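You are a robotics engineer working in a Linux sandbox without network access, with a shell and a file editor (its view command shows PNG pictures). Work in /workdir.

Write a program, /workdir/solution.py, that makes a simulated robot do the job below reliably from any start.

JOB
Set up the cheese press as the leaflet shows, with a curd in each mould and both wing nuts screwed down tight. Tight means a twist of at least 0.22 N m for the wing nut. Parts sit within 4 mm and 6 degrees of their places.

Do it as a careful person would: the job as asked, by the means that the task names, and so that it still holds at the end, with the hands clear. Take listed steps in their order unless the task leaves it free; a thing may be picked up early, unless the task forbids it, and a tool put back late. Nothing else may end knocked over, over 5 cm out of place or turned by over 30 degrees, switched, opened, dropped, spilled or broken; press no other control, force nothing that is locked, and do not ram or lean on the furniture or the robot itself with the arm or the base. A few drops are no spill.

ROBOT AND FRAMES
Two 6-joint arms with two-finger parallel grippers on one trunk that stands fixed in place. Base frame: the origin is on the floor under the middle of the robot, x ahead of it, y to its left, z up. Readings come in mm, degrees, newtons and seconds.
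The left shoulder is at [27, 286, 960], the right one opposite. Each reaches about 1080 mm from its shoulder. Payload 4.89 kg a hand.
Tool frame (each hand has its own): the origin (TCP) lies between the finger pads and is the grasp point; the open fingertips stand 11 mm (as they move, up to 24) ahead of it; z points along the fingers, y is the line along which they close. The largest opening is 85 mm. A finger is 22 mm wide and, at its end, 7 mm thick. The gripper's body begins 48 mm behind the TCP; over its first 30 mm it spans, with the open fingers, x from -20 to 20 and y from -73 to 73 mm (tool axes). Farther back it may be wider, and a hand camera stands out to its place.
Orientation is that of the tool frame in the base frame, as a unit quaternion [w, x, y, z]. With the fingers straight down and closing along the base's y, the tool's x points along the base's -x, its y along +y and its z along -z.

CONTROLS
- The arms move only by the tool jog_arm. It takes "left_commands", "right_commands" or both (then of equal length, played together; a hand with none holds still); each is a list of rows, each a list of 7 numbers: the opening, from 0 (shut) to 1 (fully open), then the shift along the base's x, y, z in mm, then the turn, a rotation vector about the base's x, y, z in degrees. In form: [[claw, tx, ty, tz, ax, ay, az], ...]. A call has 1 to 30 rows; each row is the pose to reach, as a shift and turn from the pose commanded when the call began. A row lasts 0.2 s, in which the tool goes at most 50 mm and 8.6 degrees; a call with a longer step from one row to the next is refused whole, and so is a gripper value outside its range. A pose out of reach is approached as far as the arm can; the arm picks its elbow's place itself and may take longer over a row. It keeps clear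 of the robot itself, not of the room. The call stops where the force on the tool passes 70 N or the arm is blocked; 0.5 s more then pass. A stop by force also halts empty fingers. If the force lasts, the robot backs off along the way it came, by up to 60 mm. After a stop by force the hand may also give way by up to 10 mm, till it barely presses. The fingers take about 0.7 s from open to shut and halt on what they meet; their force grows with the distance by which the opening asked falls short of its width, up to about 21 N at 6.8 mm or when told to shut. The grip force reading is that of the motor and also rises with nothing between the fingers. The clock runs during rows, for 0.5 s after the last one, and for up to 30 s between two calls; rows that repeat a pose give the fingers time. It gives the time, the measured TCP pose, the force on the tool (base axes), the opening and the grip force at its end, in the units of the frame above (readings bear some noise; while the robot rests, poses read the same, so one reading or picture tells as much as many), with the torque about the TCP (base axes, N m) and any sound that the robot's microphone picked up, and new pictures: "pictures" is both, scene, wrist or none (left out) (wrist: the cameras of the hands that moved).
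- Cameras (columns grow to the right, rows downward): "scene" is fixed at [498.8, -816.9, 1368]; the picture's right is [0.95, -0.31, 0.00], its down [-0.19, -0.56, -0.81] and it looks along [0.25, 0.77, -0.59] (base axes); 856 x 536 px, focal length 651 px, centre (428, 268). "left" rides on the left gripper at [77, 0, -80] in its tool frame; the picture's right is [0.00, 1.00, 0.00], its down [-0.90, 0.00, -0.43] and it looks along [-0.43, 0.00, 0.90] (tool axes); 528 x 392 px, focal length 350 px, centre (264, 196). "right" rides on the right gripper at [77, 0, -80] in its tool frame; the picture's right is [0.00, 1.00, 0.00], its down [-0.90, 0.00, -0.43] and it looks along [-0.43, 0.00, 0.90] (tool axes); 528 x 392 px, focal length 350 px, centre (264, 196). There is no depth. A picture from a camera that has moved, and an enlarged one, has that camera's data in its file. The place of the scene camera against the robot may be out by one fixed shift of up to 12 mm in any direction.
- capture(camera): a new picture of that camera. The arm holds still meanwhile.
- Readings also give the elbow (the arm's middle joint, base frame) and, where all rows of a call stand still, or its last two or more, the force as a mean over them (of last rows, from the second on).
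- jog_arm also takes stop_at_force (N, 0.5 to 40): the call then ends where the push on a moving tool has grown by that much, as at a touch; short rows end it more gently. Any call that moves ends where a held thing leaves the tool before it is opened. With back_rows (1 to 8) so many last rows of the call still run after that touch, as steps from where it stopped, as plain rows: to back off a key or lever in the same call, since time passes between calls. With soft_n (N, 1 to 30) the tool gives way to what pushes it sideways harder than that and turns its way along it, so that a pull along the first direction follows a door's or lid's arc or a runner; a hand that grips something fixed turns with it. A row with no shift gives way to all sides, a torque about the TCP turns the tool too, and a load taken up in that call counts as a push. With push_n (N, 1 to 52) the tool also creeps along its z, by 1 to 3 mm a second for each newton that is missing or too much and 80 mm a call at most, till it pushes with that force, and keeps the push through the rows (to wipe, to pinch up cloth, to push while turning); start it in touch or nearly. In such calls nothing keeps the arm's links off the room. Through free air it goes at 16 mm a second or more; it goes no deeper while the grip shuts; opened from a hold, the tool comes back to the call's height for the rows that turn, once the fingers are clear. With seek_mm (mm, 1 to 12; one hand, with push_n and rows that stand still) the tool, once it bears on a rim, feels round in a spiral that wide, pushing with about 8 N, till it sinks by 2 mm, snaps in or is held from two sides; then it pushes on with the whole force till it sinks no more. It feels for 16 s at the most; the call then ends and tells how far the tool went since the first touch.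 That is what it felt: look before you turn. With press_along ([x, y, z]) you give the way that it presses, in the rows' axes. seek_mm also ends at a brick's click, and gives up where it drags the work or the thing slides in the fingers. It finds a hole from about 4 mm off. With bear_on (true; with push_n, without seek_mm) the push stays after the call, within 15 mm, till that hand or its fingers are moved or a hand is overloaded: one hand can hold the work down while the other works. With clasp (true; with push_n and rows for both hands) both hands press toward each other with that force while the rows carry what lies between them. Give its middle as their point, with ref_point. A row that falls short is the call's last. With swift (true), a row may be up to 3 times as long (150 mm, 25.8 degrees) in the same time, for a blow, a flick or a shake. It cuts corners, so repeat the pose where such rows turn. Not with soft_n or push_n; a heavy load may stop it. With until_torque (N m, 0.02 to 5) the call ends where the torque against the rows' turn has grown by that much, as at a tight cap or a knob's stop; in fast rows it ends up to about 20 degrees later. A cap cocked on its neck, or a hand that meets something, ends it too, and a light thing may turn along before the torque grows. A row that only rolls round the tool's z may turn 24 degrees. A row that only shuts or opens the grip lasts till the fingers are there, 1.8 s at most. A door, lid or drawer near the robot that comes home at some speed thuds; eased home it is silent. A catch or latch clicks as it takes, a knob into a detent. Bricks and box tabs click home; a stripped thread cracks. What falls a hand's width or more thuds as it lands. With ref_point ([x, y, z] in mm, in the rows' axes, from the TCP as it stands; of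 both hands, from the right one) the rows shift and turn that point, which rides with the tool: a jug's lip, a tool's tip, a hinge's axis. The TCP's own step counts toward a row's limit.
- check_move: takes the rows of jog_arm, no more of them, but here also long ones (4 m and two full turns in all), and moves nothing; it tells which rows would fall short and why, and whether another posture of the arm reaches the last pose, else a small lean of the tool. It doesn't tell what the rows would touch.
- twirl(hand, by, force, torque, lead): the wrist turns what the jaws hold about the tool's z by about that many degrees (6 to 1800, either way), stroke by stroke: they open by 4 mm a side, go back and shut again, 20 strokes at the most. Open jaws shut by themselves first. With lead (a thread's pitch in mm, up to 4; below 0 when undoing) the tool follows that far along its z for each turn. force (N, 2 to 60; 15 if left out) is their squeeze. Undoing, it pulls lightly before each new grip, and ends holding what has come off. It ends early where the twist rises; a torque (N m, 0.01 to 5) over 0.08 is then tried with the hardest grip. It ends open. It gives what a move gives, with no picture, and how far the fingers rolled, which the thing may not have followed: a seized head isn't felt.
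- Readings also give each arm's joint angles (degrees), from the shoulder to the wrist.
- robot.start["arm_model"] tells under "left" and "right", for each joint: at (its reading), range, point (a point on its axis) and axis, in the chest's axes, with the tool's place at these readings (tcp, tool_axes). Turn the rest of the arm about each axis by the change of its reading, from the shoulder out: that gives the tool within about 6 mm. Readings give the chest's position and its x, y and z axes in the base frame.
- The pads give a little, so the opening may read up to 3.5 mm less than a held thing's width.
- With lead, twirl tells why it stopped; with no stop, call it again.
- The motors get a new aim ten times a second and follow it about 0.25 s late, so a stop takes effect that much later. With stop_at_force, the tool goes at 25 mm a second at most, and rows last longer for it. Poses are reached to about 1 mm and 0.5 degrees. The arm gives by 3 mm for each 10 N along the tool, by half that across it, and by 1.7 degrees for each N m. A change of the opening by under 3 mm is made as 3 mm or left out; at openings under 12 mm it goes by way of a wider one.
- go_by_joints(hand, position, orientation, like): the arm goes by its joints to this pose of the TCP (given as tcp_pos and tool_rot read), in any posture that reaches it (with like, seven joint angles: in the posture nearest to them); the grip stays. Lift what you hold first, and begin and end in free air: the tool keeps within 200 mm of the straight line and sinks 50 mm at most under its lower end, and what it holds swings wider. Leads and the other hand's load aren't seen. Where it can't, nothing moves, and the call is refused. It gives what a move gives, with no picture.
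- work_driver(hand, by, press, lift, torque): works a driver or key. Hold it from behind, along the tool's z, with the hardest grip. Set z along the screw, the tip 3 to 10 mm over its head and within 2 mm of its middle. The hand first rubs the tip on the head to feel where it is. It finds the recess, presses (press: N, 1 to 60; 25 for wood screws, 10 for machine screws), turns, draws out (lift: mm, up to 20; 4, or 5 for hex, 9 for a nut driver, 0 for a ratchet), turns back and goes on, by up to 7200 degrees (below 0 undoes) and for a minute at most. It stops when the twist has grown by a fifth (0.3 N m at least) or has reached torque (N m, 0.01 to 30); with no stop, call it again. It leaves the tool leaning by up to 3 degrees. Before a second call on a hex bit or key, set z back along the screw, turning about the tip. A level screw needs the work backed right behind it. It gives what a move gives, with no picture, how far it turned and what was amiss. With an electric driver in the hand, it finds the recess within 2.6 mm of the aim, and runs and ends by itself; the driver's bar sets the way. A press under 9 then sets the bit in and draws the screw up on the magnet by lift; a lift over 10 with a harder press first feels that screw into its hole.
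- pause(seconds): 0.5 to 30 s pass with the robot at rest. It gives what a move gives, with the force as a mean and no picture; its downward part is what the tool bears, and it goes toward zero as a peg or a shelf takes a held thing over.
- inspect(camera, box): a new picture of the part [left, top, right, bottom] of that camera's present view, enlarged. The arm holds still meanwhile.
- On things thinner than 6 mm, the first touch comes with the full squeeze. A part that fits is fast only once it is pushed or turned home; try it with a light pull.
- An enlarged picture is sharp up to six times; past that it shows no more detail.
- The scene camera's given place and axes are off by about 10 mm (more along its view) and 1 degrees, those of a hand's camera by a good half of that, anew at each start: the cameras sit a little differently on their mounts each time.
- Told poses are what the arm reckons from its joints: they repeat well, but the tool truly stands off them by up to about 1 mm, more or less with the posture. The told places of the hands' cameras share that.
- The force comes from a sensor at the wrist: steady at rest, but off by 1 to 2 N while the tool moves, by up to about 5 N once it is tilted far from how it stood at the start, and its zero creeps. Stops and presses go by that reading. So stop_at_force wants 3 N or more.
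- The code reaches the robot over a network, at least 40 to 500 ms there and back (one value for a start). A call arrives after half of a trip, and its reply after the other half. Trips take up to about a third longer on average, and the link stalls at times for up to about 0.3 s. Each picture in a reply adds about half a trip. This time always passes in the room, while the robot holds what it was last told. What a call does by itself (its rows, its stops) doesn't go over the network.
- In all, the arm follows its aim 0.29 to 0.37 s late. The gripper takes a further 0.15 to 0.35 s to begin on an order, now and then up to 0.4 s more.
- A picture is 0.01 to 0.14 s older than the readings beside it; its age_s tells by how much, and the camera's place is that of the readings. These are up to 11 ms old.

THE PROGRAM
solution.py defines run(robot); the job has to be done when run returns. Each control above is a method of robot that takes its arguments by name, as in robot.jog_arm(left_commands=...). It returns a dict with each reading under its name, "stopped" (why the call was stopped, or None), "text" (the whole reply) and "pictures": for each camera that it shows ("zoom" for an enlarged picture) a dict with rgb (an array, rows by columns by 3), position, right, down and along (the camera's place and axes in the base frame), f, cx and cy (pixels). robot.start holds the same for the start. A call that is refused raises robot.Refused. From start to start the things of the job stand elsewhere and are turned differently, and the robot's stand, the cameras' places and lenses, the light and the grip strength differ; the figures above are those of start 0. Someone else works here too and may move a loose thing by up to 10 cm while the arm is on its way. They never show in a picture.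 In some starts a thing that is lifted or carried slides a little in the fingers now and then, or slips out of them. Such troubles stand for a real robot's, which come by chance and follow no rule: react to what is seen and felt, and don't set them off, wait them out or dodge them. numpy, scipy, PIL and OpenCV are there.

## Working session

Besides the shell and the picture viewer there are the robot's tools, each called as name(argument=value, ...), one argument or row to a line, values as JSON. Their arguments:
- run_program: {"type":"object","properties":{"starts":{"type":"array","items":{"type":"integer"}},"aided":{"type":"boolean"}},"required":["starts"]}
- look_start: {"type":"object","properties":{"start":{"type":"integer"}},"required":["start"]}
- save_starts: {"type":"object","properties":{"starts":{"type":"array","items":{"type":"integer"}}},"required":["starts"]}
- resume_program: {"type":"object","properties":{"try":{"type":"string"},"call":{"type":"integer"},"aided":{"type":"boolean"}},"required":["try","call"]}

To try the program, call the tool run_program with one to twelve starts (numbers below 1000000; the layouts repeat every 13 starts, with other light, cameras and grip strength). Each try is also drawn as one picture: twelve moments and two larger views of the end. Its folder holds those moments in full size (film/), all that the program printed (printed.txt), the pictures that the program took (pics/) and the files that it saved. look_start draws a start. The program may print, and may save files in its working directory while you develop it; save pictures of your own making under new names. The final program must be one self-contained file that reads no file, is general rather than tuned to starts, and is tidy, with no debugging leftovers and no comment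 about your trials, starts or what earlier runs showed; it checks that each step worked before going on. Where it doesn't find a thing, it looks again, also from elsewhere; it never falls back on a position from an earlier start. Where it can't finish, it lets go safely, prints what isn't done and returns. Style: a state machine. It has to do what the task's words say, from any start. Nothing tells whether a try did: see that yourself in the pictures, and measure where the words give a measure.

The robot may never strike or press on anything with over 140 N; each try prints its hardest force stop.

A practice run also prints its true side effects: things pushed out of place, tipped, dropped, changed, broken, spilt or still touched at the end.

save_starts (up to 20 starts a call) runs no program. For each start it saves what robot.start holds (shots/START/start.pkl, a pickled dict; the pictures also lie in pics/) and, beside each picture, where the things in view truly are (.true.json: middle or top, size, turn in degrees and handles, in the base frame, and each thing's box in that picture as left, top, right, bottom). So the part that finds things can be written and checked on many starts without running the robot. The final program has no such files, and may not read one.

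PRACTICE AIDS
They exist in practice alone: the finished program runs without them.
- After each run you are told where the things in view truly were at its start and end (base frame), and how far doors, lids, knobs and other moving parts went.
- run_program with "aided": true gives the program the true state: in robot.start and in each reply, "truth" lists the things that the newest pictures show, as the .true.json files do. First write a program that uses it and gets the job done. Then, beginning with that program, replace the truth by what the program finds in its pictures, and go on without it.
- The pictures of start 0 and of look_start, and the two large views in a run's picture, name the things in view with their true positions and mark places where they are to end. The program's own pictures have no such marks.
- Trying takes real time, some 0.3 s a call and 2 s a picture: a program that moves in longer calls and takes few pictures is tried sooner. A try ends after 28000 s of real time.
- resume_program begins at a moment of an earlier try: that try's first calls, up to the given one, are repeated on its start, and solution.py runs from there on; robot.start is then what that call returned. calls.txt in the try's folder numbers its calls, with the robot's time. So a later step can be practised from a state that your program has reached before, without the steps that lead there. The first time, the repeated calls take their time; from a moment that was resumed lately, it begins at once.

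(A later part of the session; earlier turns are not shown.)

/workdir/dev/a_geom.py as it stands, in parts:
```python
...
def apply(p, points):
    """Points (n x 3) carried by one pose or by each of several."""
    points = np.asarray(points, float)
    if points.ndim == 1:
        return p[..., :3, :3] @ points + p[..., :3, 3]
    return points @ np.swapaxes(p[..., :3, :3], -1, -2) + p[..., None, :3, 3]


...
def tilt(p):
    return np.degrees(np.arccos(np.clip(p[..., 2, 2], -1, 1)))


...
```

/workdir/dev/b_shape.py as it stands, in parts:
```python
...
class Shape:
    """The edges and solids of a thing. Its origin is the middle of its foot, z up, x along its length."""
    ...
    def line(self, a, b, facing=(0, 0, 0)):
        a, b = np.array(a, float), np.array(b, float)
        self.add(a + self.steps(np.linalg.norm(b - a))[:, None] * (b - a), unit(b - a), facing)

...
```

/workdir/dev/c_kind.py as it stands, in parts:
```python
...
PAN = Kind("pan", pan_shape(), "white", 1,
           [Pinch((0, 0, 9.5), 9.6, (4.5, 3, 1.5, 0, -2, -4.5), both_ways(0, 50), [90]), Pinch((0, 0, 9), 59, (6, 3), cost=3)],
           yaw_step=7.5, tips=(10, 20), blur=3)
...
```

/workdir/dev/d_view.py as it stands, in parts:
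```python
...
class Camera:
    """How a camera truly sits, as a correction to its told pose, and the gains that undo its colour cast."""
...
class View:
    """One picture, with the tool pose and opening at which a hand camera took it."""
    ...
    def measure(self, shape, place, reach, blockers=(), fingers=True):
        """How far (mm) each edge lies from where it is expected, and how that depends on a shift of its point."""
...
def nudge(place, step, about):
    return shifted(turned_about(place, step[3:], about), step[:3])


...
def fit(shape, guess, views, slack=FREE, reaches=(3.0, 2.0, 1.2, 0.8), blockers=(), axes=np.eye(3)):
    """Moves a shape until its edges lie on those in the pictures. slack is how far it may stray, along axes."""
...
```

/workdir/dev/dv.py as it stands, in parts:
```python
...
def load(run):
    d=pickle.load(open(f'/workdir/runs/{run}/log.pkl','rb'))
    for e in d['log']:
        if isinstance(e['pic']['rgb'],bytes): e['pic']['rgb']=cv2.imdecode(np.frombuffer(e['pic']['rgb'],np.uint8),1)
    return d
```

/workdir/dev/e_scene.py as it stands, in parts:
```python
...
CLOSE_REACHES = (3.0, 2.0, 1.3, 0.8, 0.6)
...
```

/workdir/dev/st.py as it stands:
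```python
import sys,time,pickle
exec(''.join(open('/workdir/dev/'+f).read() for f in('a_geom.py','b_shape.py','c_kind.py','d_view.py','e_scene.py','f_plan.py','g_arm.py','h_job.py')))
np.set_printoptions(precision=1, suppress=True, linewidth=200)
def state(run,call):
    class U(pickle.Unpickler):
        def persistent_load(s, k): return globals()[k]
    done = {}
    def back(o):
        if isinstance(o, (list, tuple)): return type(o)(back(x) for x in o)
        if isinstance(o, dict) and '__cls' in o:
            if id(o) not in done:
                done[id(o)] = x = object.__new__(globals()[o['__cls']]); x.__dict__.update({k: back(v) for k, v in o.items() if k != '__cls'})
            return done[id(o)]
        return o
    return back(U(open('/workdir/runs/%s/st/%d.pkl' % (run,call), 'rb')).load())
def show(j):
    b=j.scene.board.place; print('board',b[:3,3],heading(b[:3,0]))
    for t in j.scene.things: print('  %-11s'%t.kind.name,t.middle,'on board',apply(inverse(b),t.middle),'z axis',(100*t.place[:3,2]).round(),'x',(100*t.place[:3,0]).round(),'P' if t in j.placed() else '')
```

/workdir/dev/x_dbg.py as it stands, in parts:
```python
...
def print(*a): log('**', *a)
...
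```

```bash
cd /workdir; cat > dev/pan0.py <<'E'
exec(open('/workdir/dev/pv.py').read())
def mk(t):
    rgb,f,c,told,fix,gain=t; cam=Camera(); cam.fix,cam.gain=fix,gain
    return View(dict(rgb=rgb,f=f,cx=c[0]+.5,cy=c[1]+.5,right=told[:3,0],down=told[:3,1],along=told[:3,2],position=told[:3,3]),cam,85 if np.linalg.norm(told[2,3])>930 else 23.6)
D=[(run,p,[mk(t) for t in vs],l) for run,p,vs,l in pickle.load(open('/tmp/pan.pkl','rb'))]
rng=np.random.default_rng(0)
def best_of(shape,p,vs,n=30):
    b=fit(shape,p,vs,(6,6,4,8,8,8),CLOSE_REACHES)
    for k in range(n):
        g=nudge(b.place,rng.normal(size=6)*(2,2,2,4,4,1),apply(p,PAN.middle)); f=fit(shape,g,vs,(6,6,4,8,8,8),CLOSE_REACHES)
        if f.support>b.support: b=f
    return b
E
cat > /tmp/a.py <<'E'
exec(open('/workdir/dev/pan0.py').read())
np.set_printoptions(precision=2)
P=[]
for run,p,vs,l in D:
    b=best_of(PAN.shape,p,vs); P.append(b.place); print(run,len(vs),'%.2f'%b.support,apply(b.place,PAN.middle).round(1),'%.1f'%tilt(b.place),l)
pickle.dump(P,open('/tmp/panP.pkl','wb'))
def test(name,lines):
    s=Shape(3); s.solids=PAN.shape.solids
    for a,b in lines: s.line(a,b)
    st=[];of=[]
    for (run,p,vs,l),q in zip(D,P):
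        for v in vs:
            m=v.measure(s,q,0.8)
            if m: st.append(np.mean(m[3]*np.exp(-(m[2]/(0.5+0.6*m[5]))**2))); of.append(np.median(np.abs(m[2])))
    print(name,'n',len(st),'support %.2f (p20 %.2f) off %.2f'%(np.mean(st),np.percentile(st,20),np.mean(of)))
for z in (16.2,14.2):
  for y in (24.5,25.3,26,26.7,27.4): test('long y%.1f z%.1f'%(y,z),[((k*7,j*y,z),(k*56,j*y,z)) for k in(-1,1) for j in(-1,1)])
test('outer long',[((-60,j*29.45,16.2),(60,j*29.45,16.2)) for j in(-1,1)])
test('outer short',[((j*62.6,-27,16.2),(j*62.6,27,16.2)) for j in(-1,1)])
for x in (4.8,58.6): test('inner %.1f'%x,[((j*x,-24,14.2),(j*x,24,14.2)) for j in(-1,1)])
for z in (0.3,1,2,3): test('bottom long %.1f'%z,[((-60,j*29.6,z),(60,j*29.6,z)) for j in(-1,1)])
for z in (2,3,4): test('floor long %.1f'%z,[((k*7,j*25.3,z),(k*56,j*25.3,z)) for k in(-1,1) for j in(-1,1)])
E
OMP_NUM_THREADS=1 python3 /tmp/a.py
```

```text
024_start14 2 0.88 [1022.   150.5  749.7] 0.4 t 0.0 z -0.2 ERR [ 0.2 -0.6 -0.6] tilt 0
024_start15 6 0.88 [950.  321.6 748. ] 9.1 t 9.2 z -1.3 ERR [-1.   0.6 -0.9] tilt 9
024_start17 3 0.82 [990.2 344.6 749.5] 0.3 t 0.0 z -0.6 ERR [ 0.3 -0.4 -0.8] tilt 0
024_start18 2 0.90 [926.4 149.3 748.4] 0.4 lt 0.0 z 0.2 ERR [-0.5  0.3 -1.8] tilt 0
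024_start19 3 0.80 [1001.5   90.8  747.6] 20.2 20.0 z -1.3 ERR [ 0.6  1.  -0.6] tilt 20
024_start22 2 0.90 [937.  262.8 749.5] 0.6 t 0.0 z -0.4 ERR [ 0.1 -0.3 -0.8] tilt 0
024_start24 2 0.90 [915.1  83.9 749.3] 0.5 t 0.0 z -0.2 ERR [-0.  -0.1 -0.5] tilt 0
024_start25 2 0.86 [920.8  82.  749.4] 0.5 t 0.0 z -0.9 ERR [ 0.6 -1.  -0.4] tilt 0
026_start26 2 0.84 [895.8 125.1 749.6] 0.7 lt 0.0 z 0.4 ERR [-0.5 -0.1  0.2] tilt 0
026_start27 2 0.84 [1022.   150.   749.9] 1.9 t 0.0 z -0.3 ERR [ 0.2 -0.8  0.3] tilt 0
026_start28 6 0.89 [951.  322.3 749.8] 9.1 tilt 9.0 z -0.3 ERR [0.  1.3 0.8] tilt 9
026_start29 2 0.77 [949.6 259.8 749.9] 2.5 t 0.0 z -0.2 ERR [ 0.5 -1.2 -2.4] tilt 0
026_start30 3 0.88 [990.5 344.8 749.6] 0.2 t 0.0 z -0.4 ERR [ 0.5 -0.3 -0.4] tilt 0
026_start31 2 0.93 [926.9 148.5 749.5] 0.2 t 0.0 z -0.6 ERR [-0.1 -0.6 -0.4] tilt 0
026_start32 3 0.88 [1001.4   89.6  747.8] 20.2 20.2 z -1.4 ERR [ 0.4 -0.5 -0.2] tilt 20
026_start33 4 0.83 [867.3 401.1 737.4] 0.1  0.0 z -11.8 ERR [-0.3  0.1 -0.6] tilt 0
026_start34 3 0.87 [899.5 202.6 750.2] 0.5 t 7.1 z -0.5 ERR [-2.7  1.2 -1. ] tilt 0
026_start36 3 0.91 [908.2 424.2 747.5] 8.9 t 8.9 z -2.3 ERR [ 0.2 -0.8 -0.5] tilt 9
long y24.5 z16.2 n 52 support 0.22 (p20 0.13) off 0.43
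long y25.3 z16.2 n 52 support 0.35 (p20 0.29) off 0.34
long y26.0 z16.2 n 52 support 0.44 (p20 0.29) off 0.44
long y26.7 z16.2 n 52 support 0.54 (p20 0.48) off 0.29
long y27.4 z16.2 n 52 support 0.59 (p20 0.47) off 0.39
long y24.5 z14.2 n 52 support 0.22 (p20 0.10) off 0.35
long y25.3 z14.2 n 52 support 0.28 (p20 0.16) off 0.42
long y26.0 z14.2 n 52 support 0.62 (p20 0.53) off 0.35
long y26.7 z14.2 n 52 support 0.77 (p20 0.69) off 0.25
long y27.4 z14.2 n 52 support 0.59 (p20 0.49) off 0.39
outer long n 52 support 0.95 (p20 0.94) off 0.09
outer short n 52 support 0.85 (p20 0.75) off 0.20
inner 4.8 n 52 support 0.81 (p20 0.70) off 0.22
inner 58.6 n 52 support 0.74 (p20 0.58) off 0.24
bottom long 0.3 n 49 support 0.47 (p20 0.26) off 0.34
bottom long 1.0 n 49 support 0.57 (p20 0.41) off 0.22
bottom long 2.0 n 49 support 0.56 (p20 0.36) off 0.34
bottom long 3.0 n 50 support 0.65 (p20 0.48) off 0.32
numpy/_core/fromnumeric.py:3860: RuntimeWarning: Mean of empty slice.
  return _methods._mean(a, axis=axis, dtype=dtype,
numpy/_core/_methods.py:144: RuntimeWarning: invalid value encountered in scalar divide
  ret = ret.dtype.type(ret / rcount)
Traceback (most recent call last):
  File "/tmp/a.py", line 22, in <module>
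    for z in (2,3,4): test('floor long %.1f'%z,[((k*7,j*25.3,z),(k*56,j*25.3,z)) for k in(-1,1) for j in(-1,1)])
                      ~~~~^^^^^^^^^^^^^^^^^^^^^^^^^^^^^^^^^^^^^^^^^^^^^^^^^^^^^^^^^^^^^^^^^^^^^^^^^^^^^^^^^^^^^^
  File "/tmp/a.py", line 15, in test
    print(name,'n',len(st),'support %.2f (p20 %.2f) off %.2f'%(np.mean(st),np.percentile(st,20),np.mean(of)))
                                                                           ~~~~~~~~~~~~~^^^^^^^
IndexError: index -1 is out of bounds for axis 0 with size 0
```

```bash
cd /workdir/runs/026_start36; grep -n -E 'LOCATE|\*\*' log.txt | cut -c1-130 | tail -32; n=$(grep -n 'LOCATE spring' log.txt | head -1 | cut -d: -f1); sed -n "$n,\$p" log.txt | grep -v -E 'search|fingers|feel left None' | cut -c1-185 | head -75
```

```text
11:[34 52s] LOCATE base [827.4  35.3 838.8]
26:[54 134s] LOCATE pan [907.9 423.7 748.1]
44:[79 194s] LOCATE mould [717.2 208.2 771.1]
62:[98 235s] LOCATE mould [737.3 379.2 771.1]
80:[116 276s] LOCATE curd [799.2 202.2 766.5]
99:[134 308s] LOCATE curd [801.3 275.2 766.4]
118:[151 341s] LOCATE follower [705.4 307.2 761.3]
136:[168 372s] LOCATE follower [986.1 422.4 756.4]
154:[187 414s] LOCATE wooden bar [ 865.2 -215.7  758.3]
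172:[206 455s] LOCATE spring [ 818.5 -268.6  757.1]
190:[223 491s] LOCATE spring [ 908.6 -290.8  757.1]
208:[239 524s] LOCATE red bar [ 945.2 -215.9  757.3]
229:[260 561s] LOCATE wing nut [ 726.8 -209.9  751.2]
246:[278 600s] LOCATE wing nut [ 759.1 -208.8  751.1]
259:[296 641s] LOCATE wing nut [ 740.5 -296.2  751.6]
272:[313 681s] LOCATE wing nut [ 753.2 -208.2  749.8]
285:[328 722s] LOCATE wing nut [ 761.7 -217.1  753.7]
299:[340 746s] ** Trouble: the press is not where it was
311:[374 806s] LOCATE wing nut [ 758.8 -209.2  753.5]
313:[377 822s] ** The wing nut is not where it was.
316:[384 838s] LOCATE wing nut [ 758.7 -208.9  753.5]
334:[401 872s] LOCATE wing nut [ 744.3 -298.7  750. ]
347:[417 913s] LOCATE wing nut [ 735.8 -260.6  753.7]
372:[441 962s] ** Trouble: the wing nut is not where it was
385:[485 1052s] ** Trouble: the wing nut is not where it was
427:[610 1303s] ** Trouble: the wing nut is not where it was
439:[655 1400s] ** Trouble: the wing nut is not where it was
451:[699 1493s] ** Trouble: the wing nut is not where it was
472:[768 1637s] ** Trouble: the wing nut is not where it was
487:[819 1748s] ** Trouble: the wing nut is not where it was
494:[857 1828s] ** Not done: a wing nut is not tight; a wing nut is not tight.
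[206 455s] LOCATE spring [ 818.5 -268.6  757.1]
[208 459s]    fit#71 spring 0.86/0.86 moved [-0.3 -0.1  0. ] 0.0 tilt 0.0 z 0.9 ERR [ 0.2 -0.7  0.1] tilt 0
[208 459s] TAKE spring [ 818.2 -268.7  757.1]
[208 459s]    grasp right lean 0 cost 0.0 [ 818.2 -268.7  778.1] 19.4 33.4 0 release lean 0 [746.5  69.  909.2]
[210 463s]    fit#72 spring 0.79/0.79 moved [ 0.1  0.  -0.1] 0.0 tilt 0.0 z 0.8 ERR [ 0.3 -0.6  0. ] tilt 0
[210 463s]    fit#73 spring 0.82/0.82 moved [-0.   0.  -0.2] 0.0 tilt 0.0 z 0.7 ERR [ 0.2 -0.7 -0.1] tilt 0
[213 470s] CARRY spring [ 818.2 -268.7  756.9]
[214 470s]    held#74 spring 0.76 [-0.  -0.1 -0. ] [ 0.  -0.3 -0. ] | 0.84 [-0.9 -0.1  1. ] [ 0.1  8.  -0. ] ERR [ 0.7 -0.1 -0.3] tilt 0
[216 480s] FIT_IN spring [ 818.7 -269.1  781.7]
[217 480s]    fit#75 base 0.80/0.82 moved [-0.1 -0.1 -0. ] 0.0 tilt 0.0 z 0.0 ERR [ 0.2 -1.  -0.1] tilt 0
[218 480s]    held#76 spring 0.73 [-0.  -0.  -0.2] [-0.   0.1 -0. ] | 0.74 [-3.1 -0.3  9.7] [ -0. -24.  -0.] ERR [ 0.6 -0.3 -0.4] tilt 0
[218 480s]    post#77 0.91 74 [ 0.1 -0.  -0. ] [0.3 0.4]
[222 491s] CHECK_FITTED spring [746.5  68.9 888.2]
[223 491s]    fit#78 spring 0.87/0.87 moved [ 0.7 -0.5  0. ] 0.1 tilt 0.1 z 132.0 ERR [ 0.2  0.4 -0.8] tilt 0
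[223 491s] LOCATE spring [ 908.6 -290.8  757.1]
[225 495s]    fit#79 spring 0.84/0.84 moved [-0.4  0.2 -0. ] 0.0 tilt 0.0 z 0.9 ERR [ 0.2 -0.6  0.1] tilt 0
[225 495s] TAKE spring [ 908.2 -290.6  757.1]
[225 495s]    grasp right lean 0 cost 0.6 [ 908.2 -290.6  778.1] 19.4 33.4 0 release lean 0 [ 755.9 -110.8  909.3]
[227 499s]    fit#80 spring 0.75/0.79 moved [0.2 0.4 0. ] 0.0 tilt 0.0 z 0.9 ERR [ 0.4 -0.1  0.1] tilt 0
[227 499s]    fit#81 spring 0.81/0.81 moved [0.  0.1 0.1] 0.0 tilt 0.0 z 1.1 ERR [ 0.2 -0.5  0.3] tilt 0
[230 506s] CARRY spring [ 908.2 -290.5  757.3]
[231 506s]    held#82 spring 0.71 [0.  0.1 0.3] [ 0.  -0.5  0. ] | 0.80 [ 3.9  0.  -4.1] [ 0.1 -8.7  0. ] ERR [0.5 0.  0.4] tilt 0
[232 513s] FIT_IN spring [ 908.5 -291.   781.4]
[233 513s]    fit#83 base 0.82/0.87 moved [0.2 0.1 0. ] 0.0 tilt 0.0 z 0.0 ERR [ 0.4 -0.9 -0.1] tilt 0
[234 513s]    held#84 spring 0.75 [ 0.  -0.1  0.3] [ 0.2  0.2 -0. ] | 0.74 [ 1.4 -0.4  5.9] [  0.2 -22.4   0. ] ERR [ 0.5 -0.7  0.3] tilt 1
[234 513s]    post#85 0.90 74 [ 0.  0. -0.] [0.3 0.4]
[238 524s] CHECK_FITTED spring [ 756.1 -110.8  888.3]
[239 524s]    fit#86 spring 0.79/0.79 moved [ 1.1 -0.1  0. ] 0.0 tilt 0.0 z 132.1 ERR [ 0.2 -1.8 -0.7] tilt 0
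[239 524s] LOCATE red bar [ 945.2 -215.9  757.3]
[241 527s]    fit#87 red bar 0.92/0.95 moved [-0.   0.3  0.1] 0.0 tilt 0.0 z 9.5 ERR [ 0.1 -0.5  0.3] tilt 0
[241 527s] TAKE red bar [ 945.1 -215.5  757.3]
[241 527s]    grasp right lean 0 cost 1.4 [ 945.1 -239.5  774.3] 26.0 40.0 0 release lean 0 [750.1   3.1 926.9]
[243 532s]    fit#88 red bar 0.95/0.97 moved [0.3 0.3 0.1] 0.0 tilt 0.0 z 9.6 ERR [ 0.4 -0.2  0.4] tilt 0
[243 532s]    fit#89 red bar 0.93/0.94 moved [ 0.2  0.  -0.2] 0.0 tilt 0.0 z 9.3 ERR [ 0.3 -0.5  0.1] tilt 0
[246 540s] CARRY red bar [ 945.3 -215.5  757.1]
[247 540s]    held#90 red bar 0.83 [-0.   0.  -0.1] [ 0.   0.1 -0.2] SLID 0.93 [-0.7  0.  -0.2] [ 0.   0.1 -0.2] ERR [ 0.4 -0.2 -0.3] tilt 0
[249 548s] FIT_IN red bar [ 945.4 -215.2  781.7]
[250 548s]    fit#91 base 0.16/0.67 moved [-9.1 -0.7  0. ] 5.7 tilt 0.0 z 0.0 ERR [-8.8 -1.6 -0.1] tilt 0
[251 548s]    held#92 red bar 0.93 [-0.  -0.   0.3] [-0.  -0.3  0. ] | 0.93 [-0.  -0.   0.8] [-0.   0.1  0. ] ERR [ 0.3 -0.4 -0. ] tilt 0
[251 548s]    post#93 0.95 58 [-0. -0. -0.] [0.4 0.2]
[253 550s]    fit#94 base 0.13/0.56 moved [0.7 0.2 0. ] 0.3 tilt 0.0 z 0.0 ERR [-8.1 -1.4 -0.1] tilt 0
[254 550s]    held#95 red bar 0.93 [-0.   0.   0.3] [ 0.  -0.2 -0. ] | 0.93 [-0.  -0.   0.8] [0.  0.1 0. ] ERR [ 0.4  0.2 -0.4] tilt 0
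[254 550s]    post#96 0.94 58 [ 0. -0.  0.] [0.4 0.2]
[257 558s]    feel left 3.3 [ 0.4 -0.5  0.7]
[259 561s] CHECK_FITTED red bar [742.9 -21.4 909.9]
[260 561s]    fit#97 red bar 0.93/0.95 moved [-0.5  0.5 -0.1] 0.3 tilt 0.1 z 162.0 ERR [ 0.5  0.1 -0.2] tilt 1
[260 561s] LOCATE wing nut [ 726.8 -209.9  751.2]
[264 568s]    fit#98 wing nut 0.69/0.86 moved [-1.8  2.6 -0.2] 19.0 tilt 90.4 z 9.2 ERR [-0.  -0.3 -0. ] tilt 90
[264 568s] TAKE wing nut [ 725.  -207.3  751. ]
[264 568s]    grasp right lean 0 cost 4.0 [ 730.6 -216.1  773.3] 24.0 38.0 6 release lean 2 [ 756.5 -199.5  774.3]
[264 568s]    grasp right lean 5 cost 1.5 [ 736.2 -202.9  766. ] 42.5 56.5 wing tips release lean 25 [ 760.1 -208.5  768.9]
[266 575s]    fit#99 wing nut 0.88/0.90 moved [-0.2  0.1 -0.1] 0.6 tilt 90.6 z 9.2 ERR [-0.2 -0.2 -0.1] tilt 90
[266 575s]    fit#100 wing nut 0.75/0.86 moved [-0.1  0.1 -0.1] 0.2 tilt 90.6 z 9.2 ERR [-0.1 -0.2 -0.1] tilt 90
[269 583s] CARRY wing nut [ 724.9 -207.2  750.9]
[270 583s]    held#101 wing nut 0.91 [-0.   0.7  0.1] [-1.3 -1.   2.2] | 0.69 [-3.8  0.3  4.7] [-1.6 -3.1 -0.1] ERR [ 0.5 -1.1 -0.4] tilt 89
[270 583s] SET_ASIDE wing nut [ 725.5 -207.1  775.6]
[273 592s]    held#102 wing nut 0.90 [-0.   0.7  0. ] [-1.4 -0.5  2.3] | 0.87 [-0.6  0.7  0.7] [-1.4 -1.3  2. ] ERR [ 0.   0.7 -0.2] tilt 90
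[274 595s]    feel left 7.0 [ 1.3 -0.1  0.5]
[276 598s] CHECK_SET_DOWN wing nut [ 759.3 -208.   750.5]
[278 600s]    fit#103 wing nut 0.91/0.94 moved [-0.1 -0.8 -0.3] 2.0 tilt 89.5 z 9.2 ERR [0.1 0.2 0.1] tilt 90
[278 600s] LOCATE wing nut [ 759.1 -208.8  751.1]
[282 606s]    fit#104 wing nut 0.78/0.87 moved [ 0.3 -0.1 -0.1] 0.8 tilt 89.3 z 9.1 ERR [0.5 0.1 0. ] tilt 90
[282 606s] TAKE wing nut [ 759.5 -208.9  751. ]
[282 606s]    grasp right lean 1 cost 4.1 [ 754.7 -199.7  773.4] 24.0 38.0 6 release lean 2 [ 756.5 -199.5  774.3]
[282 606s]    grasp right lean 25 cost 3.3 [ 747.5 -213.   767.7] 42.5 56.5 wing tips release lean 63 [ 764.3 -225.5  765.4]
[282 606s] TIP_OVER wing nut [ 759.5 -208.9  751. ]
[284 615s]    fit#105 wing nut 0.71/0.84 moved [-0.2 -0.1  0.3] 1.1 tilt 88.2 z 9.1 ERR [ 0.2 -0.   0.3] tilt 90
[284 615s]    fit#106 wing nut 0.75/0.85 moved [-0. -0. -0.] 0.3 tilt 89.0 z 9.0 ERR [ 0.4  0.1 -0. ] tilt 90
[288 623s]    feel left 2.8 [ 0.5 -0.8  0.3]
[289 625s] LOOK_NEARBY wing nut [ 754.4 -209.3  749.7]
[296 641s] LOCATE wing nut [ 740.5 -296.2  751.6]
[300 651s]    fit#107 wing nut 0.64/0.88 moved [ 1.5  2.9 -0.6] 19.1 tilt 89.9 z 9.2 ERR [-0.  -0.4  0. ] tilt 90
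[300 651s] TAKE wing nut [ 742.  -293.4  751. ]
[300 651s]    grasp right lean 0 cost 4.0 [ 736.1 -302.1  773.3] 24.0 38.0 3 release lean 2 [ 726.5 -289.5  774.3]
[300 651s]    grasp right lean 25 cost 3.3 [ 751.2 -302.1  767.7] 42.5 56.5 wing tips release lean 63 [ 739.7 -312.4  765.4]
```

```bash
cd /workdir; ls; ls dev; wc -l dev/[a-h]_*.py dev/x_dbg.py; ls runs | tail -15
```

```text
dev
pics
runs
shots
solution.py
start0
P.pkl
a_geom.py
b_shape.py
bak22
bak23
bak24
base0.py
build.sh
c_kind.py
cal.pkl
cal2.pkl
d_view.py
dv.py
e_scene.py
ed.py
f_plan.py
g_arm.py
h_job.py
h_job_v1.txt
layouts.pkl
mont.py
ng.py
p1.py
pan0.py
pv.py
st.py
t1.py
t2.py
t3.py
t4.py
t5.py
t6.py
t7.py
t8.py
t9.py
x_dbg.py
x_id.py
x_id_old.py
x_rec.py
   161 dev/a_geom.py
   336 dev/b_shape.py
   116 dev/c_kind.py
   274 dev/d_view.py
   238 dev/e_scene.py
   335 dev/f_plan.py
   106 dev/g_arm.py
   711 dev/h_job.py
   146 dev/x_dbg.py
  2423 total
024_start24
024_start25
025_start18
026_start26
026_start27
026_start28
026_start29
026_start30
026_start31
026_start32
026_start33
026_start34
026_start35
026_start36
026_start37
```

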